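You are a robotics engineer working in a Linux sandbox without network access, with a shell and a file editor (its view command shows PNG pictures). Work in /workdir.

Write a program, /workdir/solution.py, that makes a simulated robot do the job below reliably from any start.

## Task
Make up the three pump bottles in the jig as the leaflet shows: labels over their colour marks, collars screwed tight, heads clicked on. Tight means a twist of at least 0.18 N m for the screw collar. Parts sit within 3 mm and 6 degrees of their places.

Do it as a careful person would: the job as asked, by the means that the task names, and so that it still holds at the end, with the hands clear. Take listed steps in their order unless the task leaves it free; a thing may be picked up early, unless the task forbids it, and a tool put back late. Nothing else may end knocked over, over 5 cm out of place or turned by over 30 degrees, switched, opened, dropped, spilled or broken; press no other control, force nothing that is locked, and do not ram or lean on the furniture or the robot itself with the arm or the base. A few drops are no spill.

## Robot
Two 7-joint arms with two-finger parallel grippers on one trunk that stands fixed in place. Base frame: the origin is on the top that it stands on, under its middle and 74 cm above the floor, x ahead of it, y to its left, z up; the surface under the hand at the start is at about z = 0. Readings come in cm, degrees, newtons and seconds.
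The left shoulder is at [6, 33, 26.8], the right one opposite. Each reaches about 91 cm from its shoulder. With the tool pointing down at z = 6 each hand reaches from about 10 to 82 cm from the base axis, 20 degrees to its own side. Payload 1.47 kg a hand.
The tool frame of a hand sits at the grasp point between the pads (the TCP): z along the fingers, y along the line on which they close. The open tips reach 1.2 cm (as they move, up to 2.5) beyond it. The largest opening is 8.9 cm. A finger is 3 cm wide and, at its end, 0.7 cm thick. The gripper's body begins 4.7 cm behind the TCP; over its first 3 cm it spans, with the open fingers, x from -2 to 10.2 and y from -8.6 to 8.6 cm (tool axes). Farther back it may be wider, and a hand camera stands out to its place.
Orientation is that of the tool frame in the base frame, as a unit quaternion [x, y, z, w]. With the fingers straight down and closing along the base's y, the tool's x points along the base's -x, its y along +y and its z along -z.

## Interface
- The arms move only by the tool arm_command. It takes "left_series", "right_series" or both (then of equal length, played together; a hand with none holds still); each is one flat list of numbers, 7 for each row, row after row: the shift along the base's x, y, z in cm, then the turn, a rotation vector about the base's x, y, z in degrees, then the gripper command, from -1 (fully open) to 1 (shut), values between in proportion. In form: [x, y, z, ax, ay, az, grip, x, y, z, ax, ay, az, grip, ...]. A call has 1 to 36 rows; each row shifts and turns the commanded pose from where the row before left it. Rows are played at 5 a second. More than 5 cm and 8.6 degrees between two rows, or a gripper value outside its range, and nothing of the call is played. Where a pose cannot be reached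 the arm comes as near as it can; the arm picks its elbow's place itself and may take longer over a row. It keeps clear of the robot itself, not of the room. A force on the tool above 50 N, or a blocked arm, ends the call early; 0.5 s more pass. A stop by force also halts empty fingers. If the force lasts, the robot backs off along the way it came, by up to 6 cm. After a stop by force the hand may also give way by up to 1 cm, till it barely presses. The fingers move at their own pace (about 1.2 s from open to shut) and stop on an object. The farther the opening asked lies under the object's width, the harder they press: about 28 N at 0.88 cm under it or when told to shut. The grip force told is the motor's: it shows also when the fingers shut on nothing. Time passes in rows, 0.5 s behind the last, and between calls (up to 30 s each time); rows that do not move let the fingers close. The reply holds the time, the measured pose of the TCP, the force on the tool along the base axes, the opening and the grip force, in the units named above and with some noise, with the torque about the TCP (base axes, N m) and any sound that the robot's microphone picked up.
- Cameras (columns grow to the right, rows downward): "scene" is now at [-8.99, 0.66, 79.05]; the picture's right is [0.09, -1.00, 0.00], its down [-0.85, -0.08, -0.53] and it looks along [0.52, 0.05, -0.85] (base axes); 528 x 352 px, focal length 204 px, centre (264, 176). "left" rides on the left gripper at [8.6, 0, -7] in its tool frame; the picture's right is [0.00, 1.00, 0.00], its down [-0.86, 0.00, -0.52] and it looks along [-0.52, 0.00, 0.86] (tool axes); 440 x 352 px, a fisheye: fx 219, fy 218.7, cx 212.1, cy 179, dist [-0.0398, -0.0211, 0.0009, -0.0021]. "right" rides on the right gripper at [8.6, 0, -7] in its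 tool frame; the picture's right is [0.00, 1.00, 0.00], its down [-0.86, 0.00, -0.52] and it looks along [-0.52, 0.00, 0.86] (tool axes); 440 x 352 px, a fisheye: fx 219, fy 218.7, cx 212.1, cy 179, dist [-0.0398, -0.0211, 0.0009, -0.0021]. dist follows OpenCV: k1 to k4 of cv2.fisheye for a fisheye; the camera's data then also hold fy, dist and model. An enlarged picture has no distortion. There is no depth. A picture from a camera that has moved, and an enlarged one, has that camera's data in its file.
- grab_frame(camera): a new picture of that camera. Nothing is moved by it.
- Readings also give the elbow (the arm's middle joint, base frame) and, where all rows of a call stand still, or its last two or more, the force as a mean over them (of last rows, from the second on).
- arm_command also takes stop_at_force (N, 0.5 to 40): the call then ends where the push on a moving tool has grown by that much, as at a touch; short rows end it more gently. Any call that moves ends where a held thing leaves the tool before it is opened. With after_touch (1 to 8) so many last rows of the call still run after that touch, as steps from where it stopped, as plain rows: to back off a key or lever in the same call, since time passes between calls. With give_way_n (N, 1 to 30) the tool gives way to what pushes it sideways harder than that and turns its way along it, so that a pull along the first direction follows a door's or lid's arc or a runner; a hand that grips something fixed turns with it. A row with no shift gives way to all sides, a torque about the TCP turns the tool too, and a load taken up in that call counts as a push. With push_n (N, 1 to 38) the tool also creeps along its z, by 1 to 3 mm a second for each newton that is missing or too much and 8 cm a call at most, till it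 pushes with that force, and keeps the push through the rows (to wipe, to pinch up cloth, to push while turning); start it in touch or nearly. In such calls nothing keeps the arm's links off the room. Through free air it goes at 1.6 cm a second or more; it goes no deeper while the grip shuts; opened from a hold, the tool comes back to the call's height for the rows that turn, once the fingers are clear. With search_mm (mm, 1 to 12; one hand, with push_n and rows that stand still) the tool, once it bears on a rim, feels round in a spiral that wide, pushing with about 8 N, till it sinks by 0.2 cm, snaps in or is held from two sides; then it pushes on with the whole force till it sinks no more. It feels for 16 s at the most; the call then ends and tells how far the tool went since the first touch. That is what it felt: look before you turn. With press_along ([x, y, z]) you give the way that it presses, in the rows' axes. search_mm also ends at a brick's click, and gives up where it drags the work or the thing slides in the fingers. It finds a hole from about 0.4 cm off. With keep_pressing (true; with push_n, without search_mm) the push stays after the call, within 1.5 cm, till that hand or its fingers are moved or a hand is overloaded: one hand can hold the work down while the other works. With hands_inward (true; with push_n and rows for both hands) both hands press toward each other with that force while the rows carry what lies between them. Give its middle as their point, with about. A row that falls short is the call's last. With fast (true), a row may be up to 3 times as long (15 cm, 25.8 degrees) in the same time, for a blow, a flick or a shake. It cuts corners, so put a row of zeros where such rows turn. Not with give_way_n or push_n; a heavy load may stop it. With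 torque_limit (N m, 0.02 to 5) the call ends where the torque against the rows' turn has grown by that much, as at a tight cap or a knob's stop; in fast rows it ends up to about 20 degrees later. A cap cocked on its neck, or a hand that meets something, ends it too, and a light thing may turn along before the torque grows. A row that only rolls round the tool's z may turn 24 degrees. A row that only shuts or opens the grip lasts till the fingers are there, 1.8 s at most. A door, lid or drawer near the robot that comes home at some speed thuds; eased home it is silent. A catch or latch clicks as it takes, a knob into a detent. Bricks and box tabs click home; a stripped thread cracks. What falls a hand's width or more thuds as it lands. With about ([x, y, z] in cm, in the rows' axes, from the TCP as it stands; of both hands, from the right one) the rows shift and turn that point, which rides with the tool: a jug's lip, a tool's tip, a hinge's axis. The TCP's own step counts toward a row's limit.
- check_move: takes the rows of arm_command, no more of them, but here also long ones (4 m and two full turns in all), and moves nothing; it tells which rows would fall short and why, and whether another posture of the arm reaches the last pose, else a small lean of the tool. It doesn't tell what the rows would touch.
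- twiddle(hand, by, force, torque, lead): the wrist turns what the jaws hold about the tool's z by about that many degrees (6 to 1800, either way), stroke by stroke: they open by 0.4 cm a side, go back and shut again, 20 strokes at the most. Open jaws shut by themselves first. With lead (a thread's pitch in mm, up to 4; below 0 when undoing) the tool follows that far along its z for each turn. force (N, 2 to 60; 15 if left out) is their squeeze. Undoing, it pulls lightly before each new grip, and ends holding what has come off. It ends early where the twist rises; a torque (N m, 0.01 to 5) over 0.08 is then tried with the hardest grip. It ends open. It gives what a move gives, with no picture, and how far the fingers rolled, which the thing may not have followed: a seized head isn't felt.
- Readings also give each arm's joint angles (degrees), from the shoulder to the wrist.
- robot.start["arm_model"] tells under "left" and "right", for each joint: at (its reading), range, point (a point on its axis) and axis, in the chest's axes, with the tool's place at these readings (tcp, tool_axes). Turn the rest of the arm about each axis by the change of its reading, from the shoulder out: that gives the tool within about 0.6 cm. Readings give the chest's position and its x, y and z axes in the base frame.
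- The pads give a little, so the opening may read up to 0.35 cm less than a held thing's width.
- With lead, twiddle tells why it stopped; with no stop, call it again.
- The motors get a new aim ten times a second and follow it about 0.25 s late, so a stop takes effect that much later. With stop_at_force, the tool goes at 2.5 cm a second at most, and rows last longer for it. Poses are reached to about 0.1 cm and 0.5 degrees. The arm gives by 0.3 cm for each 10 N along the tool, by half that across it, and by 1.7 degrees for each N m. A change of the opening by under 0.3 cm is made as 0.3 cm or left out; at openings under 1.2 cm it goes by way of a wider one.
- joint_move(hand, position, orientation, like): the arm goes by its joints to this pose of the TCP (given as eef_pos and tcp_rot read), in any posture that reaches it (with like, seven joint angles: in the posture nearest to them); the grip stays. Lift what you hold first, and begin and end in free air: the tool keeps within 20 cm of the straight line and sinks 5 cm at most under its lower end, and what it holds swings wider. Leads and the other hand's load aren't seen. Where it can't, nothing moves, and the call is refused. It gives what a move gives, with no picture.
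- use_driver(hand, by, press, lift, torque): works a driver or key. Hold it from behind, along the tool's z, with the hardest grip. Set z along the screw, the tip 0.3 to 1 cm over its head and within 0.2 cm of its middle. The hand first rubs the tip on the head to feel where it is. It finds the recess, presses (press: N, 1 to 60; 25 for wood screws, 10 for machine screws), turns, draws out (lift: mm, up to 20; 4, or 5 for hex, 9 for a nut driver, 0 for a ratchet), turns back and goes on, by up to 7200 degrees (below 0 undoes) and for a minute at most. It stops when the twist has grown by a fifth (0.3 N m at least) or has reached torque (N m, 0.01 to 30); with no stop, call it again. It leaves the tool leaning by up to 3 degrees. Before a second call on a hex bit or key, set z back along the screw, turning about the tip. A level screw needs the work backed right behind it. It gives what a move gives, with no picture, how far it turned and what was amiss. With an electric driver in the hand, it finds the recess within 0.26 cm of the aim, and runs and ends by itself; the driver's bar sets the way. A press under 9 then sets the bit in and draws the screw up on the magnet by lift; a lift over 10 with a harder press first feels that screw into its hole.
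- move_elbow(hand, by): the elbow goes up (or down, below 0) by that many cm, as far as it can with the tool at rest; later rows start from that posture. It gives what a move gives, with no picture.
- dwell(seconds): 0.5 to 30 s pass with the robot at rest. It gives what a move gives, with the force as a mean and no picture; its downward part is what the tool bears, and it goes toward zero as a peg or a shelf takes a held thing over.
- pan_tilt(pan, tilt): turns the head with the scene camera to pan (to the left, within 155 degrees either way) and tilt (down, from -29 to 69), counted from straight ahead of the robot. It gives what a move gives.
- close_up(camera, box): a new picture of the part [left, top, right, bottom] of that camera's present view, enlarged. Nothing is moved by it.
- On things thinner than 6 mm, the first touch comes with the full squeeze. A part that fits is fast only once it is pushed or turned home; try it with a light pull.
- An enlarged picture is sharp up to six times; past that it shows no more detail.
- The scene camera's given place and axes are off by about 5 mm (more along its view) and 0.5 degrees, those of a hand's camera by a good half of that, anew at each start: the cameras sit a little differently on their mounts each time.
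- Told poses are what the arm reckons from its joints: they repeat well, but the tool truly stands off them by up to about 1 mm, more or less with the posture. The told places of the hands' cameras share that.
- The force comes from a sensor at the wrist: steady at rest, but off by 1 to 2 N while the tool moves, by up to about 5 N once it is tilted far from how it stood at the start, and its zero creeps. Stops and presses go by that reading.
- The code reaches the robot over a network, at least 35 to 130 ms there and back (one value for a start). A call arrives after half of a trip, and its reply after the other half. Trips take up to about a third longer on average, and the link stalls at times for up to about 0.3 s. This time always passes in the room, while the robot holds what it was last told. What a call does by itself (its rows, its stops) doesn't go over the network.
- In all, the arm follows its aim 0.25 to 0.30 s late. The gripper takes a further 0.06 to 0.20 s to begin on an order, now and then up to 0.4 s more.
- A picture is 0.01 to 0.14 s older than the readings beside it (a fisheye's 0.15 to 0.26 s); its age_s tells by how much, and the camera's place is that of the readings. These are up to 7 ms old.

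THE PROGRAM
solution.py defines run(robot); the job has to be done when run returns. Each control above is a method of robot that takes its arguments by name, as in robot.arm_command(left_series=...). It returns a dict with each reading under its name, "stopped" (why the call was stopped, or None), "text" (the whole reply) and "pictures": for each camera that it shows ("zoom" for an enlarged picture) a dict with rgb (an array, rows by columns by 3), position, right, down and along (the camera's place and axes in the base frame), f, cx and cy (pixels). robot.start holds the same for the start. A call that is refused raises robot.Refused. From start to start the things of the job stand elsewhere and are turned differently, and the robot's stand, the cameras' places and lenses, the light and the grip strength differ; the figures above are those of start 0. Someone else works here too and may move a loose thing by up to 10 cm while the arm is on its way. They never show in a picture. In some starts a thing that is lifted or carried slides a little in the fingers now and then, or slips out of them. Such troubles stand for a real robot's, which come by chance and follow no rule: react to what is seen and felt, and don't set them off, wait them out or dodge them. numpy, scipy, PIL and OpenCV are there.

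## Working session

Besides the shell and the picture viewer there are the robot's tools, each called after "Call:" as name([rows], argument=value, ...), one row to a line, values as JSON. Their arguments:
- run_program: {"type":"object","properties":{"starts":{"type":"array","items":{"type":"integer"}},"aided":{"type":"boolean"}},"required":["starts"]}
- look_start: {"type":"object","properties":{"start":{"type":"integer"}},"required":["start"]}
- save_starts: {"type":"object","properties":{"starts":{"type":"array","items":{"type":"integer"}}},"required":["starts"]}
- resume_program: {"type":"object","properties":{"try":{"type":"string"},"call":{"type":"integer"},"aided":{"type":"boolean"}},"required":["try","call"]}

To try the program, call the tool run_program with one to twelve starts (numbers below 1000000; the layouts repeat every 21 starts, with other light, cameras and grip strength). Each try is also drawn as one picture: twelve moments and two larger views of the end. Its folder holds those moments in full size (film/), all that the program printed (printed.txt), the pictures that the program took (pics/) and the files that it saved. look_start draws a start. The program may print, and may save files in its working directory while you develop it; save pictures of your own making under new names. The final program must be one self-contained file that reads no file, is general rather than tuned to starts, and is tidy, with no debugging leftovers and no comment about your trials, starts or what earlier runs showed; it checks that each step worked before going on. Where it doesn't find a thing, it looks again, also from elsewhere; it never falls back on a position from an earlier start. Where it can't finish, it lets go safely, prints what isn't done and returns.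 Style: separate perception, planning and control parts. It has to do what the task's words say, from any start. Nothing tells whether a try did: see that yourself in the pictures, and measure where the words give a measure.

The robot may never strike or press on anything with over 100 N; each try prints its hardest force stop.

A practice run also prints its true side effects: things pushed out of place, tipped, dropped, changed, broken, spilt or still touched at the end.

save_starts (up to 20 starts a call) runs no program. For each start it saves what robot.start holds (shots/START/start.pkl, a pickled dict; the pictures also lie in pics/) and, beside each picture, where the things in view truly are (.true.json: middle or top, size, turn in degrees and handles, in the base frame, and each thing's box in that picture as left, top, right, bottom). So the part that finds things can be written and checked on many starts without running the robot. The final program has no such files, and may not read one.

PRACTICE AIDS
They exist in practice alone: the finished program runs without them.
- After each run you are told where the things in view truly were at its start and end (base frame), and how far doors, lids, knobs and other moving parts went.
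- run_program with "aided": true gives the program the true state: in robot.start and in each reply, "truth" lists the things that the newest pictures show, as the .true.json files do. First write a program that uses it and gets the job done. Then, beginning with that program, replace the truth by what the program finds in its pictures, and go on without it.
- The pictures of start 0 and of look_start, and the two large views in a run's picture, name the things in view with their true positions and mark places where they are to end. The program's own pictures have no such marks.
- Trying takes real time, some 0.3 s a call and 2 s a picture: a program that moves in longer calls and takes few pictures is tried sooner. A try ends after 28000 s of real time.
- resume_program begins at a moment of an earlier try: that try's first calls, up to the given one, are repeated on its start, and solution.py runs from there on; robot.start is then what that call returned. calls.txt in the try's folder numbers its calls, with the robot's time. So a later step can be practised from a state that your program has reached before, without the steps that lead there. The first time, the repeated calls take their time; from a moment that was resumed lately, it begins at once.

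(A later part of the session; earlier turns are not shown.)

```bash
cd /workdir; cat src/a_geom.py src/b_world.py src/c_view.py
```

```text
import collections
import contextlib
import functools
import itertools
import math

import cv2
import numpy as np
from scipy.sparse.csgraph import dijkstra
from scipy.spatial.distance import cdist
from scipy.spatial.transform import Rotation

UP = np.array([0.0, 0.0, 1.0])


def unit(v):
    v = np.asarray(v, float)
    return v / np.maximum(np.linalg.norm(v, axis=-1, keepdims=True), 1e-12)


def turn(axis, degrees):
    return Rotation.from_rotvec(unit(axis) * math.radians(degrees)).as_matrix()


def rot_log(R):
    return Rotation.from_matrix(R).as_rotvec()


def rot_exp(v):
    return Rotation.from_rotvec(v).as_matrix()


def pose(R=None, p=(0, 0, 0)):
    T = np.eye(4)
    if R is not None:
        T[:3, :3] = R
    T[:3, 3] = p
    return T


def inverse(T):
    return pose(T[:3, :3].T, -T[:3, :3].T @ T[:3, 3])


def apply(T, points):
    return np.asarray(points, float) @ T[:3, :3].T + T[:3, 3]


def carried(poses, spheres):
    """Spheres (x, y, z, radius) of one frame, with that frame at each of the poses."""
    centres = spheres[:, :3] @ np.swapaxes(poses[..., :3, :3], -1, -2) + poses[..., None, :3, 3]
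    return np.concatenate([centres, np.broadcast_to(spheres[:, 3:], (*centres.shape[:-1], 1))], axis=-1)


def shifted(T, by):
    return pose(T[:3, :3], T[:3, 3] + by)


def between(A, B, s):
    """The pose a fraction s along the straight way from A to B."""
    spin = rot_log(B[:3, :3] @ A[:3, :3].T)
    return pose(rot_exp(spin * s) @ A[:3, :3], A[:3, 3] + (B[:3, 3] - A[:3, 3]) * s)


def gap(A, B):
    """Distance (cm) and angle (degrees) between two poses."""
    return (float(np.linalg.norm(A[:3, 3] - B[:3, 3])),
            math.degrees(np.linalg.norm(rot_log(A[:3, :3] @ B[:3, :3].T))))


def angle(a, b):
    return math.degrees(math.acos(float(np.clip(unit(a) @ unit(b), -1, 1))))


def align(a, b):
    """The least rotation that takes the direction a to b."""
    return turn(np.cross(a, b), angle(a, b))


def axes(z, x):
    """A rotation with the given z axis and its x axis as near to x as can be."""
    z = unit(z)
    y = unit(np.cross(z, x))
    return np.column_stack([np.cross(y, z), y, z])


def level(degrees):
    return np.array([math.cos(math.radians(degrees)), math.sin(math.radians(degrees)), 0.0])


def bearing(v):
    return math.degrees(math.atan2(v[1], v[0]))


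def wrap(degrees, period=360.0):
    return (degrees + period / 2) % period - period / 2


# ---------------------------------------------------------------------------------------------
# What the things of the job are like. Lengths are in cm.
# ---------------------------------------------------------------------------------------------

class Piece:
    """A convex body of level rings (z, radius[, straight half length in x, and in y])."""

    def __init__(self, *rings, at=(0.0, 0.0)):
        rings = np.array([(*r, 0, 0)[:4] for r in rings], float)
        around = (np.arange(32) + 0.5) * np.pi / 16
        circle = np.column_stack([np.cos(around), np.sin(around)])
        outline = at + rings[:, 1, None, None] * circle + rings[:, None, 2:] * np.sign(circle)
        heights = np.broadcast_to(rings[:, 0, None, None], (len(rings), 32, 1))
        self.points = np.unique(np.concatenate([outline, heights], axis=2).reshape(-1, 3), axis=0)
        widest = rings[np.argmax(rings[:, 1:] @ (2, 1, 1))]
        self.corner = widest[1]
        self.half = np.append(widest[2:] + widest[1], np.ptp(rings[:, 0]) / 2)
        self.centre = np.append(at, rings[:, 0].min() + self.half[2])

    def spheres(self):
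        """Spheres that roughly cover the piece."""
        longest = np.argmax(self.half)
        radius = np.linalg.norm(np.delete(self.half, longest)) * 0.9
        along = np.eye(3)[longest] * max(self.half[longest] - radius / 2, 0)
        return beads(self.centre - along, self.centre + along, radius, 1.2)


def block(xs, ys, zs):
    half = (np.ptp(xs) / 2, np.ptp(ys) / 2)
    return Piece((zs[0], 0, *half), (zs[1], 0, *half), at=(np.mean(xs), np.mean(ys)))


def beads(a, b, radius, spacing=0.8):
    """Spheres (x, y, z, radius) in a row from a to b."""
    count = math.ceil(math.dist(a, b) / (radius * spacing)) + 1
    return np.column_stack([np.linspace(a, b, count), np.full(count, radius)])


class Thing:
    """Pieces at a pose in the base frame."""

    def __init__(self, name, pieces, T):
        self.name, self.pieces, self.T = name, pieces, T

    def points(self, T=None):
        return apply(self.T if T is None else T, np.vstack([p.points for p in self.pieces]))


BOARD_TOP, JIG_TOP, POCKET_FLOOR, RACK_TOP = 0.9, 5.3, 2.3, 10.3
POCKET_HALF = 2.3
POCKET_PLACES = (8.5, 0.0, -8.5)
RACK_HOLES = ((7.0, 21.0), (7.0, 27.0), (7.0, 33.0))
RACK_SHELVES = ((7.0, 24.0), (7.0, 30.0))
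COLOURS = ("pink", "green", "blue")

# The work place in the bench frame, whose origin lies on the table under the middle of the jig.
BOARD_SPAN = ((-17.0, 13.0), (-37.0, 37.0))
JIG_SPAN = ((-4.5, 4.5), (-13.5, 13.5))
RACK_SPAN = ((5.0, 9.0), (18.0, 36.0))
TABLE_SPANS = (((-44.5, 35.5), (-44.0, 60.5)), ((-44.5, -9.5), (-61.5, -44.0)))
FIXTURES = {
    "table": [block(*span, (-9, 0)) for span in TABLE_SPANS],
    "board": [block(*BOARD_SPAN, (-1, BOARD_TOP))],
    "pegs": [Piece((0, 0.25), (1.7, 0.25), at=(-10.0, y)) for y in (-20.2, -26.7, -33.2)],
    "jig": [block(*JIG_SPAN, (BOARD_TOP, JIG_TOP))],
    "rack": [block(*RACK_SPAN, (BOARD_TOP, RACK_TOP))],
    "walls": [block((-9, 60), (-90, -45.5), (-80, 200)), block((-120, 0), (-90, -62), (-80, 200)),
              block((37, 60), (-90, 150), (-80, 200)), block((12, 40), (-50, 150), (61, 90)),
              block((23, 40), (-50, 150), (49, 62))],
}
LEAFLET_FOOT, LEAFLET_LEAN, LEAFLET_HALF, LEAFLET_LENGTH = 15.5, 27.0, 21.0, 29.7
LEAFLET = [block((0, 14), (-LEAFLET_HALF - 1, LEAFLET_HALF + 1), (0, LEAFLET_LENGTH))]
PART_CEILING = 12.0


class Grip:
    """Two sides of a part that lie `width` apart over some heights, at these turns about the z axis of `frame`."""

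    def __init__(self, width, heights, rolls=range(0, 360, 15), cost=0.0, frame=np.eye(4)):
        self.width, self.heights, self.rolls, self.cost, self.frame = width, heights, rolls, cost, frame


class Shape:
    """What a camera sees of a thing: the outline of some pieces, and the edges of flat faces and holes.

    Each of the `rims` is a ring, the way it faces along z, and whether it is brighter inside.
    """

    def __init__(self, pieces, rims):
        self.outlined, self.rims = pieces, rims
        self.points = np.vstack([p.points for p in pieces])
        self.bottom, self.top = self.points[:, 2].min(), self.points[:, 2].max()
        self.middle = np.array([0.0, 0.0, (self.bottom + self.top) / 2])
        self.size = np.linalg.norm(self.points - self.middle, axis=1).max()


class Kind(Shape):
    """A kind of part. Its frame has z up as it is mounted and x toward its label or spout.

    `showing` are the pieces that stay in sight when it is mounted. `rests` are the ways in which it
    lies on level ground and `leans` some in which it lies on an edge, each with the turn about the
    vertical after which it looks the same. Its shape repeats after a turn by `symmetry` about its
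    axis (0 for a round part). `seat` is the height of its frame when it is mounted, and it perches
    `perch` above that till it is made fast. Above the perch, it can safely be let go below `caught`,
    clears what it goes onto at `entry`, and is lined up with that at `hover`. `pushes` are the
    rising forces with which it is lowered onto the perch.
    """

    def __init__(self, name, pieces, rims, rests, symmetry, grips, seat, caught, entry, hover,
                 perch=0.0, pushes=(3, 8), leans=(), showing=None):
        super().__init__(pieces, rims)
        self.name, self.pieces, self.sunk = name, pieces, Shape(showing or pieces, rims)
        self.rests, self.leans, self.symmetry, self.grips = rests, list(leans), symmetry, grips
        self.seat, self.perch, self.caught, self.entry, self.hover = seat, perch, caught, entry, hover
        self.pushes, self.width = pushes, grips[0].width
        self.spheres = np.vstack([piece.spheres() for piece in pieces])

    def levelled(self, R):
        """The resting orientation nearest to R."""
        ups = []
        for rest, _ in self.rests:
            spin = bearing(R[2]) - bearing(rest[2])
            ups.append(turn(UP, round(spin / self.symmetry) * self.symmetry if self.symmetry else spin) @ rest[2])
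        return align(R @ max(ups, key=lambda up: up @ R[2]), UP) @ R

    def laid(self, R, place):
        """The pose in which it is turned by R and has its middle over a place on the ground."""
        T = pose(R, place - R @ self.middle)
        return shifted(T, (place[2] - apply(T, self.points)[:, 2].min()) * UP)


def tipped(degrees, roll=0):
    return turn((1, 0, 0), degrees) @ turn(UP, roll)


def bottle_pieces(foot):
    rings = (*foot, (8.3, 1.45), (8.85, 1.25), (9.15, 0.75))
    return [Piece(*[(z, 0.75, half, half) for z, half in rings]), Piece((9.15, 1.22), (10.5, 1.22), (10.75, 1.15))]


INSERT_TOP = [Piece((0, 1.15), (0.2, 1.15)), Piece((0.2, 0.68), (2.3, 0.68), (2.4, 0.55)),
              Piece((2.4, 0.35), (3.5, 0.35), (3.6, 0.27))]
BOTTLE = Kind("bottle", bottle_pieces([(0, 1.3), (0.15, 1.45)]), showing=bottle_pieces([(2.9, 1.45)]),
              rims=[(Piece((10.75, 0.85)), 1, -1)],
              rests=[(tipped(0), 90), (tipped(90), 360), (tipped(90, 45), 360)], symmetry=90,
              grips=[Grip(4.4, (0.5, 8.3), range(0, 360, 90)), Grip(5.6, (0.5, 8.3), range(45, 360, 90), cost=4.0)],
              seat=POCKET_FLOOR, caught=1.5, entry=3.0, hover=6.0)
INSERT = Kind("insert", INSERT_TOP + [Piece((-3.3, 0.2), (-2.5, 0.75), (0, 0.75)), Piece((-8.8, 0.2), (-3.3, 0.2))],
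              showing=INSERT_TOP, rims=[(Piece((3.6, 0.27)), 1, 1)], rests=[(tipped(84), 360)], symmetry=0,
              grips=[Grip(1.36, (0.2, 2.3)), Grip(0.7, (2.4, 3.5), cost=2.0)], seat=13.1, caught=2.0, entry=8.8, hover=11.0)
COLLAR = Kind("collar", [Piece((0, 1.55), (0.05, 1.6), (1.75, 1.6), (1.8, 1.55))],
              rims=[(Piece((1.8, 0.73)), 1, -1), (Piece((0, 1.35)), -1, -1)],
              rests=[(tipped(0), 0), (tipped(180), 0), (tipped(90), 360)], leans=[(tipped(25), 360), (tipped(155), 360)],
              symmetry=0, grips=[Grip(3.12, (0.05, 1.75))], seat=11.8, perch=0.7, caught=0.4, entry=4.2, hover=7.0)
HEAD = Kind("head",
            [Piece((1.25, 1.18), (1.5, 1.29), (2.25, 1.29), (2.5, 1.17)), Piece((0, 0.77), (0.07, 0.84), (1.25, 0.84)),
             Piece(*[(z, 0.02, 1.13, half) for z, half in ((1.7, 0.23), (1.85, 0.38), (2.2, 0.38), (2.35, 0.23))],
                   at=(2.15, 0))],
            rims=[], rests=[(tipped(0), 360), (tipped(180), 360), (tipped(90, -16), 360), (tipped(-90, 16), 360)],
            symmetry=360, grips=[Grip(2.6, (1.4, 2.3), (0, 15, 165, 180, 195, 345)), Grip(1.66, (0.05, 1.2), cost=0.3),
                                 Grip(2.5, (-0.8, 0.8), (0, 180), 2.0, pose(tipped(90), (0, 0, 1.25)))],
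            seat=15.5, perch=0.45, caught=0.38, entry=0.75, hover=4.5, pushes=(3, 8, 14, 20))
STACK = (BOTTLE, INSERT, COLLAR, HEAD)


class Part(Thing):
    """A part of the kit. It is `propped` while it sits in a hole or on another part.

    `pocket` is where it has been mounted, `fast` whether the work on it is done there, and
    `checked` whether it has been seen to sit right.
    """

    def __init__(self, kind, T, colour=None, propped=False, pocket=None):
        super().__init__(f"{colour} {kind.name}" if colour else kind.name, kind.pieces, T)
        self.kind, self.colour, self.propped = kind, colour, propped
        self.pocket, self.fast, self.checked = pocket, False, False

    @property
    def tilt(self):
        return angle(self.T[:3, 2], UP)

    @property
    def shape(self):
        return self.kind.sunk if self.propped else self.kind

    @property
    def middle(self):
        return apply(self.T, self.shape.middle)


class World:
    """What is known of the bench and the parts on it. `doubt` is how far off the bench may be."""

    UNSEEN = [block((-22, 35), (-60, 60), (0, PART_CEILING))]

    def __init__(self, bench, leaflet):
        self.bench, self.leaflet, self.doubt = bench, leaflet, 2.0
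        self.parts, self.marks = [], None
        self.surveyed, self.last_seen = False, None

    def fixtures(self):
        things = [Thing(name, pieces, self.bench) for name, pieces in FIXTURES.items()]
        return things + [Thing("post", pieces, T) for pieces, T in POST] + [Thing("leaflet", LEAFLET, self.leaflet)]

    def unseen(self):
        """The room in which a loose part may stand unnoticed."""
        return Thing("unseen", self.UNSEEN, self.bench)

    def obstacles(self):
        return self.fixtures() + self.parts + ([] if self.surveyed else [self.unseen()])

    def loose(self, kind):
        return [part for part in self.parts if part.kind is kind and part.pocket is None]

    def mounted(self, kind, pocket):
        return next((part for part in self.parts if part.kind is kind and part.pocket == pocket), None)

    def under(self, kind, pocket):
        """The part onto which one of this kind goes; None for a bottle or where it is not there yet."""
        return None if kind is BOTTLE else self.mounted(STACK[STACK.index(kind) - 1], pocket)

    def covered(self, part):
        """Whether the next part has been mounted on a mounted one."""
        return any(other.pocket == part.pocket and self.under(other.kind, other.pocket) is part for other in self.parts)

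    def vacant(self, kind):
        """The pockets that are ready for a part of this kind."""
        return [pocket for pocket in range(len(POCKET_PLACES))
                if not self.mounted(kind, pocket) and (kind is BOTTLE or self.under(kind, pocket))]

    def suits(self, part, pocket):
        return part.colour in (None, self.marks[pocket])

    def missing(self):
        """Stand-ins for the parts whose places are not known."""
        names = collections.Counter(part.name for part in self.parts)
        kit = [Part(kind, pose(), colour if kind is BOTTLE else None) for kind in STACK for colour in COLOURS]
        return [part for k, part in enumerate(kit) if sum(p.name == part.name for p in kit[:k + 1]) > names[part.name]]

    def unsettle(self, place):
        """Notes that the parts round a place may have moved: the loose ones have to be found anew."""
        near = [part for part in self.parts if math.dist(part.middle[:2], place[:2]) < 14]
        for part in near:
            part.checked = False
        self.parts = [part for part in self.parts if part not in near or part.pocket is not None]
        self.surveyed, self.last_seen = False, place

    def seat(self, kind, pocket):
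        """The pose of a mounted part, with its label or spout to the front."""
        T = self.bench @ pose(turn(UP, 180), (0, POCKET_PLACES[pocket], kind.seat))
        if self.under(kind, pocket):
            T[:2, 3] = self.under(kind, pocket).middle[:2]
        return T

    def line_up(self, part):
        """Sets a part that sits right, and those under it, upright on one axis."""
        axis = part.middle[:2]
        for other in self.parts:
            if other.pocket == part.pocket and STACK.index(other.kind) <= STACK.index(part.kind):
                other.T = pose(align(other.T[:3, 2], UP) @ other.T[:3, :3], (*axis, other.T[2, 3]))

    def grounded(self, points):
        """The points of the table, board, jig or rack that lie under points of the base frame."""
        local = apply(inverse(self.bench), points)
        local[..., 2] = np.select([within(local, span) for span in (JIG_SPAN, RACK_SPAN, BOARD_SPAN)],
                                  [JIG_TOP, RACK_TOP, BOARD_TOP], 0.0)
        return apply(self.bench, local)

    def on_table(self, points, margin=0.0):
        local = apply(inverse(self.bench), points)
        return np.any([within(local, span, margin) for span in TABLE_SPANS], axis=0)


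def within(points, span, margin=0.0):
    return np.all([(points[..., i] > low + margin) & (points[..., i] < high - margin)
                   for i, (low, high) in enumerate(span)], axis=0)


# ---------------------------------------------------------------------------------------------
# What the robot is like.
# ---------------------------------------------------------------------------------------------

WIDEST = 8.9
POST = [([Piece((0, 5.0), (1.5, 5.0)), block((-3, 3), (-3, 3), (0, 12))], pose()),
        ([block((-3, 3), (-3, 3), (0, 70))], pose(turn((0, 1, 0), -12), (0, 0, 8)))]

# Capsules round the left arm with all joints at zero, from its foot: link, two ends, radius.
LINKS = [(0, (0, 0, 2), (0, 0, 14), 6.0), (1, (0, 0, 16), (0, 0, 27), 5.4),
         (2, (0, -7.5, 26.8), (0, -7.5, 42), 5.0), (2, (0, -7.5, 42), (0, 0, 42), 5.0),
         (3, (0, 0, 44), (1, -1, 53), 4.8), (3, (5.25, -2, 56.1), (5.25, 6.5, 56.1), 5.0),
         (4, (5.25, 6.5, 56.1), (-2.5, 6.5, 65.5), 4.9), (4, (-2.5, 6.5, 65.5), (-2.5, 0, 65.5), 4.7),
         (4, (-2.5, 0, 65.5), (-2.5, 0, 76), 4.4), (5, (-2.5, 1, 77), (-2.5, 7, 84), 3.8),
         (5, (-2.5, 7, 84), (-2.5, 6.5, 90.4), 4.0), (6, (-2.5, 4, 90.4), (-2.5, 0, 90.4), 4.2),
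         (6, (-2.5, 0, 90.4), (-10.6, 0, 89.9), 4.3), (6, (-10.1, 0, 90.4), (-10.1, 0, 99), 4.1)]
LENS = np.array([8.6, 0.0, -7.0])
CAMERA_MOUNT = pose(axes((-0.517, 0, 0.856), (0, 1, 0)), LENS)


def finger_reach(width):
    """How far the finger tips reach beyond the tool's centre point at an opening."""
    return math.sqrt(5.5 ** 2 - (width / 2 - 0.9) ** 2) - 2.99


def hand_spheres(width):
    """Spheres round the gripper and its camera, in the tool frame."""
    y, tip = width / 2, finger_reach(width)
    finger = [beads((-1.15, y + 0.4, z), (1.15, y + 0.4, z), 0.4, 2) for z in tip - 0.4 - 0.85 * np.arange(5)]
    finger += [np.array([(x, y + 0.35, tip - 0.15, 0.15) for x in (-1.35, 1.35)]),
               beads((0, y + 0.7, tip - 1.8), (0, y + 0.9, tip - 4.2), 0.7, 1.5)]
    for x in (-0.5, 0.5):
        finger += [beads((x, y + 1.2, tip - 5.2), (x, y + 3.0, tip - 7.8), 1.15, 1.4),
                   beads((x, y + 0.6, tip - 5.3), (x, 2.0, -6.0), 0.9, 2.0)]
    finger += [beads((0, y + 3.0, tip - 7.8), (0, 4.5, -9.0), 1.2, 1.4)]
    finger = np.vstack(finger)
    body = [beads((0, -3.2, z), (0, 3.2, z), r) for z, r in ((-6.7, 2.1), (-8.5, 2.9))]
    body += [beads((x, -3.9, -5.8), (x, 3.9, -5.8), 1.1, 1.5) for x in (-1.1, 1.1)]
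    body += [beads((0, -1.8, z), (0, 1.8, z), 3.8) for z in (-11.0, -14.0)]
    body += [np.array([(0, 0, -17.5, 4.2), (0, 5.3, -18, 1.6), (-4.2, 0, -10, 2.5), (9.2, 0, -8.3, 2.1)]),
             beads((4, 0, -12.3), (8, 0, -9.3), 1.0, 1.5)]
    return np.vstack([finger, finger * (1, -1, 1, 1)] + body)


# ---------------------------------------------------------------------------------------------
# Perception: pictures, and the poses of the things in them.
# ---------------------------------------------------------------------------------------------

class Camera:
    """What has been learnt of a camera: the error of its told pose and its colour cast."""

    def __init__(self, name):
        self.name = name
        self.correction = np.eye(4)
        self.white = None


class View:
    """A picture, with the spheres that the robot filled when it was taken."""

    def __init__(self, camera, picture, told, robot_spheres):
        self.camera, self.told, self.robot_spheres = camera, told, robot_spheres
        self.rgb = np.asarray(picture["rgb"], np.uint8)
        self.size = np.array(self.rgb.shape[1::-1])
        self.focal = np.array([picture["f"], picture.get("fy", picture["f"])])
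        self.centre = np.array([picture["cx"], picture["cy"]]) - 0.5
        self.distortion = picture["dist"] if picture.get("model") == "fisheye" else None
        self.maps = {}

    @property
    def T(self):
        return self.told @ self.camera.correction

    @property
    def eye(self):
        return self.T[:3, 3]

    def local(self, points, T=None):
        T = self.T if T is None else T
        return (np.asarray(points, float) - T[:3, 3]) @ T[:3, :3]

    def pixels(self, local):
        if self.distortion is None:
            return self.centre + self.focal * local[..., :2] / np.maximum(local[..., 2:], 1e-2)
        radius = np.linalg.norm(local[..., :2], axis=-1, keepdims=True) + 1e-9
        slant = np.arctan2(radius, local[..., 2:])
        bent = slant * np.polyval([*self.distortion[::-1], 1], np.minimum(slant, 1.3) ** 2)
        return self.centre + self.focal * local[..., :2] * bent / radius

    def project(self, points):
        return self.pixels(self.local(points))

    def scale(self, point):
        """Pixels to a cm at a point."""
        local = self.local(point)
        return self.focal[0] / max(local[2] if self.distortion is None else np.linalg.norm(local), 1.0)

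    def sample(self, image, pixels):
        rows = np.asarray(pixels, np.float32).reshape(len(pixels), -1, 2)
        values = cv2.remap(image, rows, None, cv2.INTER_LINEAR, borderMode=cv2.BORDER_REPLICATE)
        return values.reshape(np.shape(pixels)[:-1] + image.shape[2:])

    def inside(self, pixels):
        """Which pixels lie in the picture and, for a fisheye, in its lit circle."""
        good = np.all((pixels > 1) & (pixels < self.size - 2), axis=-1)
        if self.distortion is not None:
            good &= np.linalg.norm((pixels - self.centre) / self.focal, axis=-1) < 0.93
        return good

    def paint(self, mask, points):
        """Fills the picture of a convex body."""
        local = self.local(points)
        local = local[local[:, 2] > 0.1 * np.linalg.norm(local, axis=1)]
        if len(local) >= 3:
            rim = local[cv2.convexHull((local[:, :2] / local[:, 2:]).astype(np.float32), returnPoints=False)[:, 0]]
            rim = np.linspace(rim, np.roll(rim, -1, axis=0), 6, endpoint=False, axis=1).reshape(-1, 3)
            cv2.fillPoly(mask, [np.rint(self.pixels(rim) * 8).astype(np.int32)], 1, shift=3)

    def robot_mask(self):
        if "robot" not in self.maps:
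            mask = np.zeros(self.rgb.shape[:2], np.uint8)
            around = np.arange(12) * np.pi / 6
            for *centre, radius in self.robot_spheres:
                out = np.array(centre) - self.eye
                if out @ self.T[:3, 2] > 0 and np.linalg.norm(out) > radius + 1:
                    R = axes(out, self.T[:3, 0] + 0.01)
                    self.paint(mask, centre + 1.1 * radius * (np.outer(np.cos(around), R[:, 0])
                                                             + np.outer(np.sin(around), R[:, 1])))
            self.maps["robot"] = cv2.dilate(mask, np.ones((5, 5), np.uint8))
        return self.maps["robot"]

    def cover(self, things=()):
        """A mask of the pixels that the robot or one of the things takes up."""
        mask = self.robot_mask().copy()
        for thing in things:
            for piece in thing.pieces:
                self.paint(mask, apply(thing.T, piece.points))
        return mask

    def read(self, image, points, cover):
        """The image's values at points of the room, and which of the points are in plain view."""
        local = self.local(points)
        pixels = self.pixels(local)
        seen = self.inside(pixels) & (local[..., 2] > 1) & (self.sample(cover, pixels) == 0)
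        return self.sample(image, pixels), seen


def grid(xs, ys, z, step):
    """Points of a level grid, with x along the first axis."""
    X, Y = np.meshgrid(np.arange(xs[0], xs[1] + 1e-6, step), np.arange(ys[0], ys[1] + 1e-6, step), indexing="ij")
    return np.stack([X, Y, np.full_like(X, z)], axis=-1)


def find_bench(view):
    """The rough bench frame, from the blue board with the pale jig on it, and how well they match."""
    rgb = view.rgb.astype(np.float32) + 4
    blue, cover, step = np.log(rgb[..., 2] / rgb[..., 0]), view.cover(), 0.5
    near = grid((-22, 18), (-42, 42), 0, step)
    on_jig = within(near, JIG_SPAN)
    by_jig = within(near, ((-6, 9), (-16, 16)))
    board = np.where(within(near, BOARD_SPAN), 1.0 * ~by_jig, -1.0)
    jig = np.where(on_jig, -1.0, 1.0 * within(near, ((-4.5, 7.5), (-17, 17))))
    best = (-1.0, None)
    for yaw in range(-12, 13, 2):
        frame = pose(turn(UP, yaw))
        places = apply(frame, grid((-5, 80), (-80, 70), 0, step))
        score = 0
        for template, height in ((board, BOARD_TOP), (jig, JIG_TOP)):
            values, seen = view.read(blue, places + height * UP, cover)
            low, high = np.percentile(values[seen], (30, 93))
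            signed = np.clip((values - (low + high) / 2) / (high - low) * 4, -1, 1) * seen
            score = score + cv2.matchTemplate(signed.astype(np.float32), template.astype(np.float32), cv2.TM_CCORR)
        score /= np.abs(board).sum() + np.abs(jig).sum()
        i, j = np.unravel_index(np.argmax(score), score.shape)
        if score[i, j] > best[0]:
            best = (score[i, j], shifted(frame, places[i, j] - apply(frame, near[0, 0])))
    return best[1], best[0]


def find_leaflet(view, bench):
    """The pose of the leaning leaflet: the band of white paper and black print behind the board."""
    rgb = view.rgb.astype(np.float32) + 4
    grey = np.log(rgb.mean(axis=2))
    print_ = np.minimum(cv2.morphologyEx(grey, cv2.MORPH_BLACKHAT, np.ones((5, 5), np.uint8)), 0.3)
    plane = bench @ pose(turn((0, 1, 0), LEAFLET_LEAN), (LEAFLET_FOOT, 0, 0))
    sheet = grid((4, LEAFLET_LENGTH - 2), (-45, 45), 0, 0.5)[..., ::-1]
    cover = view.cover([Thing("rack", FIXTURES["rack"], shifted(bench, 3 * UP))])
    score = 0
    for image in (grey + print_, print_, np.log(rgb[..., 2] / rgb[..., 0])):
        values, seen = view.read(image, apply(plane, sheet), cover)
        score = score + ((values - values[seen].mean()) / values[seen].std() * seen).sum(axis=0)
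    offset = sheet[0, np.argmax(np.convolve(score, np.ones(int(4 * LEAFLET_HALF) + 1), "same")), 1]
    return plane @ pose(None, (0, offset, 0))
```

```bash
cd /workdir; cat src/d_colour.py src/e_fit.py src/f_find.py
```

```text
def cached(make):
    """Lets a view remember the image that `make` derives from it."""
    def lookup(view):
        if make not in view.maps:
            view.maps[make] = np.ascontiguousarray(make(view), np.float32)
        return view.maps[make]
    return lookup


@cached
def smoothed(view):
    return cv2.GaussianBlur(view.rgb.astype(np.float32), (0, 0), 0.7 if view.distortion is not None else 1.0)


@cached
def brightness(view):
    return 2 * np.log(smoothed(view).mean(axis=2) + 6)


def balance(camera, views, bench):
    """Takes the lit parts of the jig's top as the camera's white."""
    spots = np.concatenate([grid((x, x), (-13, 13), JIG_TOP, 0.5) for x in (-3.4, 3.4)])
    colours = np.concatenate([values[seen] for values, seen in
                              (view.read(smoothed(view), apply(bench, spots), view.cover()) for view in views)])
    light = colours.sum(axis=1)
    camera.white = np.median(colours[light >= np.median(light)], axis=0)


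def ramp(values, low, high):
    return np.clip((values - low) / (high - low), 0, 1)


@cached
def tones(view):
    """Log ratios of red and of blue to green, and log lightness, all against white."""
    rgb = (smoothed(view) + 3) / (view.camera.white + 3)
    return [np.log(rgb[..., 0] / rgb[..., 1]), np.log(rgb[..., 2] / rgb[..., 1]), np.log(rgb.mean(axis=2))]


@cached
def pinkness(view):
    red, blue, _ = tones(view)
    return ramp(red + 0.5 * blue, 0.18, 0.5)


@cached
def greenness(view):
    red, blue, _ = tones(view)
    return ramp(-red - blue, 0.25, 0.65) * ramp(-red, 0.05, 0.25)


@cached
def blueness(view):
    red, blue, _ = tones(view)
    return ramp(blue - red, 0.4, 0.75) * ramp(blue, 0.1, 0.25)


@cached
def yellowness(view):
    red, blue, _ = tones(view)
    return ramp(-red - blue, 0.1, 0.28) * ramp(red, -0.05, 0.05)


@cached
def blackness(view):
    """Black plastic is dark, or a plain grey where a lamp glints on it."""
    red, blue, light = tones(view)
    red, blue = (cv2.GaussianBlur(tone, (0, 0), 1.0) for tone in (red, blue))
    plain = ramp(np.hypot(red + 0.03, 0.5 * (blue - 0.08)), 0.09, 0.04)
    unsaturated = ramp(np.hypot(red + 0.03, blue - 0.08), 0.4, 0.25)
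    return np.minimum(0.8 * ramp(-light, 0.8, 1.6) + 0.45 * plain, 1) * unsaturated


@cached
def whiteness(view):
    """White plastic is light, less tinted than what lies round it, and in a wide view a narrow bright streak."""
    red, blue, light = tones(view)
    tint = np.hypot(red, blue - 0.01)
    window = min(int(view.focal[0] / 16), 75) * 2 + 1
    around = np.clip(cv2.medianBlur(np.uint8(np.minimum(tint * 500, 255)), window) / 500, 0.1, 0.2)
    white = ramp(tint / around, 0.8, 0.2) * ramp(light, -1.4, -0.8) * (0.75 + 0.25 * ramp(light, -0.6, 0.3))
    if view.distortion is None:
        return white
    streaks = cv2.morphologyEx(np.log(smoothed(view)[..., 2] + 6), cv2.MORPH_TOPHAT, np.ones((19, 19), np.uint8))
    return white * ramp(streaks, 0.06, 0.22)


@cached
def oddness(view):
    """How much a spot differs from its surroundings, which neither a plain edge nor a broad glare does."""
    ratio = np.log((smoothed(view) + 6) / (cv2.medianBlur(view.rgb, 23) + 6.0))
    light = ratio.mean(axis=2, keepdims=True)
    return ramp(np.linalg.norm(ratio - 0.85 * light, axis=2), 0.035, 0.1)


EVIDENCE = {"pink bottle": pinkness, "green bottle": greenness, "blue bottle": blueness,
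            "collar": yellowness, "head": blackness, "insert": whiteness}


class Edges:
    """Points of a model that ought to lie on edges in one view, and the edges found near them."""

    def __init__(self, view, model, T, evidence, cover, reach):
        self.view = view
        self.scale = view.scale(apply(T, model.middle))
        spacing = max(model.size / 14, 1.5 / self.scale)
        groups = [(self._trace(model.outlined, T, spacing), evidence(view), 1)] if model.outlined else []
        for rim, facing, polarity in model.rims:
            if facing * T[:3, 2] @ unit(view.eye - apply(T, rim.centre)) > 0.3:
                groups.append((self._trace([rim], T, spacing), brightness(view), polarity))
        found = [self._search(*trace, image, sign, cover, max(reach * self.scale, 2.5)) for trace, image, sign in groups]
        empty = (np.zeros((0, 3)), np.zeros((0, 2)), np.zeros((0, 2)), np.zeros(0), np.zeros(0))
        self.points, self.normals, self.targets, self.strength, self.support = map(np.concatenate, zip(empty, *found))

    def _trace(self, pieces, T, spacing):
        """Evenly spaced points on the joint silhouette of some pieces, their pixels and outward normals."""
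        view, hulls, traces = self.view, [], []
        depth = max(view.local(apply(T, pieces[0].centre))[2], 1.0)
        for piece in pieces:
            flat = self._flat(T, piece.points)
            order = cv2.convexHull(flat.astype(np.float32), returnPoints=False)[:, 0]
            order = np.append(order, order[0])
            run = np.append(0, np.cumsum(np.linalg.norm(np.diff(flat[order], axis=0), axis=1)))
            at = np.linspace(0, run[-1], max(8, int(run[-1] * depth / spacing)), endpoint=False)
            edge = np.minimum(np.searchsorted(run, at, "right"), len(run) - 1) - 1
            a, b = piece.points[order[edge]], piece.points[order[edge + 1]]
            share = (at - run[edge]) / np.maximum(run[edge + 1] - run[edge], 1e-12)
            traces.append((a + share[:, None] * (b - a), unit(b - a)))
            hulls.append(flat[order])
        points, ways = [], []
        for k, (P, way) in enumerate(traces):
            flat, keep = self._flat(T, P), np.ones(len(P), bool)
            for hull in hulls[:k] + hulls[k + 1:]:
                outward = unit(np.diff(hull, axis=0))[:, ::-1] * (1, -1)
                keep &= (flat @ outward.T - (hull[:-1] * outward).sum(axis=1)).max(axis=1) > 0.06 / depth
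            points.append(P[keep])
            ways.append(way[keep])
        points, ways = np.vstack(points), np.vstack(ways)
        pixels = view.project(apply(T, points))
        return points, pixels, unit(view.project(apply(T, points + 0.02 * ways)) - pixels)[:, ::-1] * (1, -1)

    def _flat(self, T, points):
        local = self.view.local(apply(T, points))
        return local[:, :2] / np.maximum(local[:, 2:], 0.5)

    def _search(self, points, pixels, normals, image, polarity, cover, reach):
        """Along each normal, where the image steps down the most."""
        view, count, window = self.view, 10, 4
        offsets = np.arange(-count - window, count + window + 1) * reach / count
        lines = pixels[:, None] + offsets[:, None] * normals[:, None]
        if len(points):
            open_ = view.inside(lines) & (view.sample(cover, lines) == 0)
            keep = open_[:, count - 2:-count + 2].all(axis=1)
            points, pixels, normals, lines, open_ = points[keep], pixels[keep], normals[keep], lines[keep], open_[keep]
        if not len(points):
            return points, normals, pixels, np.zeros(0), np.zeros(0)
        kernel = np.sign(np.arange(-window, window + 1.0))[None] / window

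        def steps(values):
            return -cv2.filter2D(values, -1, kernel)[:, window:-window]

        step = np.clip(polarity * steps(view.sample(image, lines)), 0, 1) * open_[:, window:-window]
        change = np.linalg.norm(steps(view.sample(smoothed(view), lines)), axis=2)
        merit = np.sqrt(step) * change / (change.max(axis=1, keepdims=True) + 4)
        best = np.argmax((merit * (1 - 0.35 * np.linspace(-1, 1, 2 * count + 1) ** 2))[:, 1:-1], axis=1) + 1
        rows = np.arange(len(best))
        before, here, after = (merit[rows, best + k] for k in (-1, 0, 1))
        shift = np.clip((after - before) / np.maximum(4 * here - 2 * (before + after), 1e-6), -1, 1)
        targets = pixels + ((best + shift - count) * reach / count)[:, None] * normals
        return points, normals, targets, np.minimum(here * 1.5, 1), np.minimum(merit[:, count] * 1.5, 1)

    def misses(self, T, eye=None):
        """How far, in cm, each point lies outside its edge."""
        pixels = self.view.pixels(self.view.local(apply(T, self.points), eye))
        return ((pixels - self.targets) * self.normals).sum(axis=1) / self.scale


class Fit:
    """The pose of a model that best matches the edges in some views.

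    `spread` says how far the pose may leave the guess: cm along and degrees about the axes of
    `frame`, turning about `pivot`. The mounting errors of `cameras` are found along with it.
    `score`, from 0 to 1, tells how much of the outline lies on an edge.
    """

    MOUNT_SPREAD = (0.3, 0.3, 0.4, 0.4, 0.4, 0.4)

    def __init__(self, model, guess, views, evidence, spread, reaches, covers=None, frame=np.eye(3), pivot=None, cameras=()):
        self.guess, self.frame, self.cameras = guess, frame, list(cameras)
        self.pivot = apply(guess, model.middle) if pivot is None else pivot
        covers = covers or [view.robot_mask() for view in views]
        self.spread = np.concatenate([spread] + [self.MOUNT_SPREAD] * len(cameras)).astype(float)
        self.spread.reshape(-1, 6)[:, 3:] *= np.pi / 180
        x = np.zeros(len(self.spread))
        for k, camera in enumerate(self.cameras, 1):
            x[6 * k:6 * k + 6] = *camera.correction[:3, 3], *rot_log(camera.correction[:3, :3])
        for reach in reaches:
            self.edges = [Edges(view, model, self._pose(x), evidence, cover, reach) for view, cover in zip(views, covers)]
            self.edges = [e for e in self.edges if len(e.points) >= 6]
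            if self.edges:
                x = self._improve(x, reach)
            for k, camera in enumerate(self.cameras, 1):
                camera.correction = self._mount(x, k)
        self.T = self._pose(x)
        self.scores = {e.view: float(np.mean(e.strength / (1 + (e.misses(self.T) / self._noise(e, 0.06)) ** 2)))
                       for e in self.edges}
        weights = [len(e.points) * e.scale for e in self.edges]
        self.score = float(np.average(list(self.scores.values()), weights=weights)) if self.edges else 0.0

    def _pose(self, x):
        R = rot_exp(self.frame @ x[3:6])
        return pose(R, self.pivot + self.frame @ x[:3] - R @ self.pivot) @ self.guess

    @staticmethod
    def _mount(x, k):
        return pose(rot_exp(x[6 * k + 3:6 * k + 6]), x[6 * k:6 * k + 3])

    @staticmethod
    def _noise(edges, floor):
        return math.hypot(floor, 0.9 / edges.scale)

    def _misses(self, x):
        T = self._pose(x)
        mounts = {camera: self._mount(x, k) for k, camera in enumerate(self.cameras, 1)}
        return np.concatenate([e.misses(T, e.view.told @ mounts.get(e.view.camera, e.view.camera.correction))
                               for e in self.edges])

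    def _improve(self, x, reach):
        misses = self._misses(x)
        J = np.column_stack([(self._misses(x + 1e-4 * d) - misses) / 1e-4 for d in np.eye(len(x))])
        noise = np.concatenate([np.full(len(e.points), self._noise(e, 0.03)) for e in self.edges])
        trust = np.concatenate([e.strength ** 2 * 24 / max(len(e.points), 24) for e in self.edges]) / noise ** 2
        step = np.zeros(len(x))
        for width in (1.0, 0.5, 0.25, 0.25):
            weights = trust / (1 + ((misses + J @ step) / np.maximum(noise, width * reach)) ** 2) ** 2
            step = -np.linalg.solve(J.T @ (weights[:, None] * J) + np.diag(self.spread ** -2),
                                    J.T @ (weights * misses) + x / self.spread ** 2)
        return x + step


class JigTop:
    """The model of the jig's top face, in the bench frame."""

    middle = np.array([0.0, 0.0, JIG_TOP])
    size = 5.0
    outlined = []
    rims = [(Piece((JIG_TOP, 0, 4.5, 13.5)), 1, 1)] + [
        (Piece((JIG_TOP, 0, POCKET_HALF, POCKET_HALF), at=(0.0, y)), 1, -1) for y in POCKET_PLACES]


def centre_jig(view, bench):
    """The bench frame moved to where a view shows the jig's bright top with its three pockets."""
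    step, near = 0.2, grid((-6, 6), (-15, 15), JIG_TOP, 0.2)
    pockets = np.any([within(near - (0, y, 0), [(-POCKET_HALF, POCKET_HALF)] * 2) for y in POCKET_PLACES], axis=0)
    template = np.where(pockets, -1.0, np.where(within(near, JIG_SPAN), 1.0, -0.5))
    places, best = grid((-10, 10), (-19, 19), JIG_TOP, step), (-1.0, bench)
    for yaw in range(-4, 5):
        frame = bench @ pose(turn(UP, yaw))
        values, seen = view.read(brightness(view), apply(frame, places), view.cover())
        values[~seen] = np.median(values)
        score = cv2.matchTemplate(values, template.astype(np.float32), cv2.TM_CCOEFF_NORMED)
        i, j = np.unravel_index(np.argmax(score), score.shape)
        if score[i, j] > best[0]:
            best = (score[i, j], frame @ pose(None, places[i, j] - near[0, 0]))
    return best[1]


def hiders(view, point, things):
    """Those of the things that can come between a camera and something at a point."""
    def before(thing, piece):
        local, eye = (apply(inverse(thing.T), p) - piece.centre for p in (point, view.eye))
        nearest = np.clip(local, -piece.half, piece.half)
        return (eye - nearest) @ (local - nearest) < 0

    return [thing for thing in things if any(before(thing, piece) for piece in thing.pieces)]


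def blockers(world, but=None):
    """The things that stand up from the table, save one."""
    things = [t for t in world.fixtures() if t.name in ("jig", "rack", "post")]
    return things + [part for part in world.parts if part is not but]


def sightings(world, views, part):
    """Places on the ground over which most views show the colour of a part, the likeliest first."""
    step, kind = 0.4, part.kind
    places = world.grounded(apply(world.bench, grid((-36, 32), (-60, 59), 0, step)))
    points = places + min(kind.width / 2, 1.2) * UP
    things = blockers(world) + [Thing("leaflet", LEAFLET, shifted(world.leaflet, (-1, 0, 0)))]
    raised_ = places[..., 2] > JIG_TOP - 1
    votes, weights = 0, 0.02
    for view in views:
        values, seen = view.read(EVIDENCE[part.name](view) * (1 if kind is BOTTLE else oddness(view)), points, view.cover(things))
        seen[raised_] = view.read(values, points[raised_], view.cover([t for t in things if t.name not in ("jig", "rack")]))[1]
        weight = seen * 30 / np.maximum(np.linalg.norm(points - view.eye, axis=-1), 30)
        votes, weights = votes + weight * values, weights + weight
    votes = (votes / weights * world.on_table(places, 0.5)).astype(np.float32)
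    size = min(kind.width / 3, 1.2) / step
    blobs = cv2.GaussianBlur(votes, (0, 0), size)
    if kind is not BOTTLE:
        blobs -= cv2.GaussianBlur(votes, (0, 0), 3.5 * size)
    peaks = np.argwhere((blobs >= cv2.dilate(blobs, np.ones((13, 13), np.uint8))) & (blobs > 0.12))
    rank = np.where(raised_, 0.3, 1.0) * blobs
    return [places[i, j] for i, j in sorted(peaks, key=lambda peak: -rank[tuple(peak)])]


def best_views(views, point, things, count):
    """The sharpest of the views in which a point is in plain sight, with what covers each."""
    usable = []
    for view in sorted(views, key=lambda v: -v.scale(point)):
        cover = view.cover(hiders(view, point, things))
        if view.read(cover, point[None], cover)[1][0]:
            usable.append((view, cover))
        if len(usable) == count:
            break
    return [view for view, _ in usable], [cover for _, cover in usable]


RESTING = (1.5, 1.5, 0.05, 0.2, 0.2, 25)
ANYHOW = (1.0, 1.0, 0.6, 15, 15, 15)
SUNK = (0.5, 0.5, 0.5, 3, 3, 15)
UNMOVED = (0.04, 0.04, 0.04, 0.3, 0.3, 0.3)
SLID = (0.04, 0.04, 0.4, 0.3, 0.3, 0.3)
SWUNG = (0.1, 0.04, 0.4, 0.5, 5, 0.5)
FINE = (0.3, 0.2, 0.12)


def search_pose(world, part, place, views):
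    """The best fit of a part that lies anyhow near a place on the ground, or None if no view shows it."""
    kind, evidence = part.kind, EVIDENCE[part.name]
    views, covers = best_views(views, place + UP, blockers(world, part), 4)
    if not views:
        return None
    long = kind.size > 4
    guesses = [kind.laid(turn(UP, yaw) @ R, place) for R, period in kind.rests + kind.leans
               for yaw in range(0, period or 1, 15 if long else 30)]
    if long:
        guesses += [shifted(T, slide * T[:3, 2]) for T in guesses[::2] if T[2, 2] < 0.5 for slide in (-2.5, 2.5)]
    reach = 0.5 + kind.size / 5
    fits = [Fit(kind, T, views[:3], evidence, RESTING, (reach, reach / 2), covers[:3]) for T in guesses]
    fits = [Fit(kind, fit.T, views, evidence, ANYHOW, (0.6, *FINE), covers)
            for fit in sorted(fits, key=lambda f: -f.score)[:6]]
    return prefer_resting(part, sorted(fits, key=lambda f: -f.score)[:3], views, covers)


def prefer_resting(part, fits, views, covers):
    """The best fit that lies flat on the ground near one of some free fits, unless the first is clearly better."""
    kind, flats = part.kind, []
    for fit in fits:
        R, middle = kind.levelled(fit.T[:3, :3]), apply(fit.T, kind.middle)
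        T = min((kind.laid(R, np.append(middle[:2], z)) for z in (0.0, BOARD_TOP, JIG_TOP, RACK_TOP)),
                key=lambda T: abs(apply(T, kind.middle)[2] - middle[2]))
        flats.append(Fit(kind, T, views, EVIDENCE[part.name], RESTING, FINE, covers))
    flat = max(flats, key=lambda f: f.score)
    return fits[0] if fits[0].score > flat.score + 0.1 else flat


def refit(world, part, views, spread, reaches=(0.6, *FINE), hidden_by=(), spin=0):
    """The fit of a part near where it is thought to be, turned by `spin` about its axis."""
    covers = [view.cover([*hiders(view, part.middle, blockers(world, part)), *hidden_by]) for view in views]
    return Fit(part.shape, part.T @ pose(turn(UP, spin)), views, EVIDENCE[part.name], spread, reaches, covers)


def measure(world, part, views):
    """The best fit of a part in close views of it, or None."""
    if part.propped:
        spins = range(0, 360, 30) if part.kind is HEAD else (0,)
        return max((refit(world, part, views, SUNK, (1.0, 0.6, *FINE), spin=spin) for spin in spins), key=lambda f: f.score)
    return search_pose(world, part, world.grounded(part.middle), views)


def candidates(world, wanted, views, ruled_out):
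    """Parts like a missing one that some views may show, each with its score, the best first."""
    kind, found = wanted.kind, []
    taken = [part.middle for part in world.parts + ruled_out if part.name == wanted.name]

    def fresh(point):
        return all(math.dist(point[:2], other[:2]) > 1.5 for other in taken)

    holes = [(shifted(world.seat(kind, pocket), kind.perch * UP), pocket if world.suits(wanted, pocket) else None)
             for pocket in world.vacant(kind)]
    if kind is INSERT:
        holes += [(world.bench @ pose(None, (*hole, RACK_TOP)), None) for hole in RACK_HOLES]
    for T, pocket in holes:
        part = Part(kind, T, wanted.colour, True, pocket)
        if fresh(part.middle):
            fit = refit(world, part, best_views(views, part.middle, blockers(world), 4)[0], (0.3, 0.3, 0.1, 1, 1, 30))
            found.append((fit.score, Part(kind, fit.T, wanted.colour, True, pocket)))
    for place in [place for place in sightings(world, views, wanted) if fresh(place)][:6]:
        if not any(score > 0.5 for score, _ in found):
            fit = search_pose(world, wanted, place, views)
            if fit and fresh(apply(fit.T, kind.middle)):
                found.append((fit.score, Part(kind, fit.T, wanted.colour)))
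    return sorted(found, key=lambda item: -item[0])


def fit_in_hand(part, T, view, tool, width):
    """The pose of a held part: T, unless a view clearly shows that it has slid or swung between the pads."""
    kind, across = part.kind, tool[:3, 1]
    frame = axes(np.cross(across, np.cross(across, UP)) + 1e-3 * tool[:3, 2], np.cross(across, UP) + 1e-3 * tool[:3, 0])
    pads = apply(tool, (0, 0, finger_reach(width) - 0.8))

    def fit(slide, swing, spread, reaches):
        R = turn(across, swing)
        guess = pose(R, pads + slide * frame[:, 2] - R @ pads) @ T
        return Fit(kind, guess, [view], EVIDENCE[part.name], spread, reaches, frame=frame, pivot=pads)

    unmoved = fit(0, 0, UNMOVED, FINE)
    top_heavy = kind is BOTTLE and part.tilt > 20
    slides, swings = ((0, 0.7, 1.4), (0, -12, 12, -25, 25)) if top_heavy else ((0, 0.5), (0,))
    spread = SWUNG if top_heavy or kind in (COLLAR, HEAD) else SLID
    moved = max((fit(slide, swing, spread, (0.7, 0.4, *FINE)) for slide in slides for swing in swings), key=lambda f: f.score)
    return moved.T if moved.score > max(unmoved.score + 0.12, 0.3) else T


def face_colour(world, views, image, T, centre, half, but=None):
    """The mean of an image over a patch that faces along the x axis of T, and how well it was seen."""
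    patch = apply(T, centre + grid((-half[1], half[1]), (-half[0], half[0]), 0, 0.3)[..., ::-1])
    middle, total, weight = apply(T, centre), 0.0, 0.0
    for view in views:
        facing = T[:3, 0] @ unit(view.eye - middle)
        if facing > 0.3:
            cover = view.cover(hiders(view, middle + 0.3 * T[:3, 0], blockers(world, but)))
            values, seen = view.read(image(view), patch, cover)
            share = min(facing * view.scale(middle) / 5, 1) / seen.size
            total, weight = total + share * values[seen].sum(), weight + share * seen.sum()
    return total / max(weight, 1e-6), weight


def label_chances(world, bottle, views):
    """For each side of a bottle, how much it looks like the labelled one: 0.5 where it was not seen."""
    chances = []
    for side in range(4):
        colour, weight = face_colour(world, views, EVIDENCE[bottle.name], bottle.T @ pose(turn(UP, 90 * side)),
                                     np.array([2.2, 0, 5.5]), (1.0, 1.8), bottle)
        chances.append(0.5 + (0.5 - colour) * min(weight / 0.5, 1))
    return np.array(chances)


def turn_to_label(world, bottle, views):
    """Turns a bottle's frame to the side that most likely bears the label; tells whether that is certain."""
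    chances = label_chances(world, bottle, views)
    bottle.T = bottle.T @ pose(turn(UP, 90 * np.argmax(chances)))
    second, best = np.sort(chances)[-2:]
    print("label", bottle.name, chances)  # DEV
    return best > 0.7 and best - second > 0.15


def read_marks(world, views):
    """The colours of the marks in front of the pockets, or None if the views leave them in doubt."""
    front = world.bench @ pose(turn(UP, 180))
    found = {}
    for colour, (pocket, y) in itertools.product(COLOURS, enumerate(POCKET_PLACES)):
        value, weight = face_colour(world, views, EVIDENCE[f"{colour} bottle"], front, np.array([4.5, -y, 3.55]), (1.5, 0.45))
        found[colour, pocket] = value * min(weight / 0.5, 1)
    orders = sorted((sum(found[colour, pocket] for pocket, colour in enumerate(order)), order)
                    for order in itertools.permutations(COLOURS))
    return orders[-1][1] if orders[-1][0] - orders[-2][0] > 0.5 else None
```

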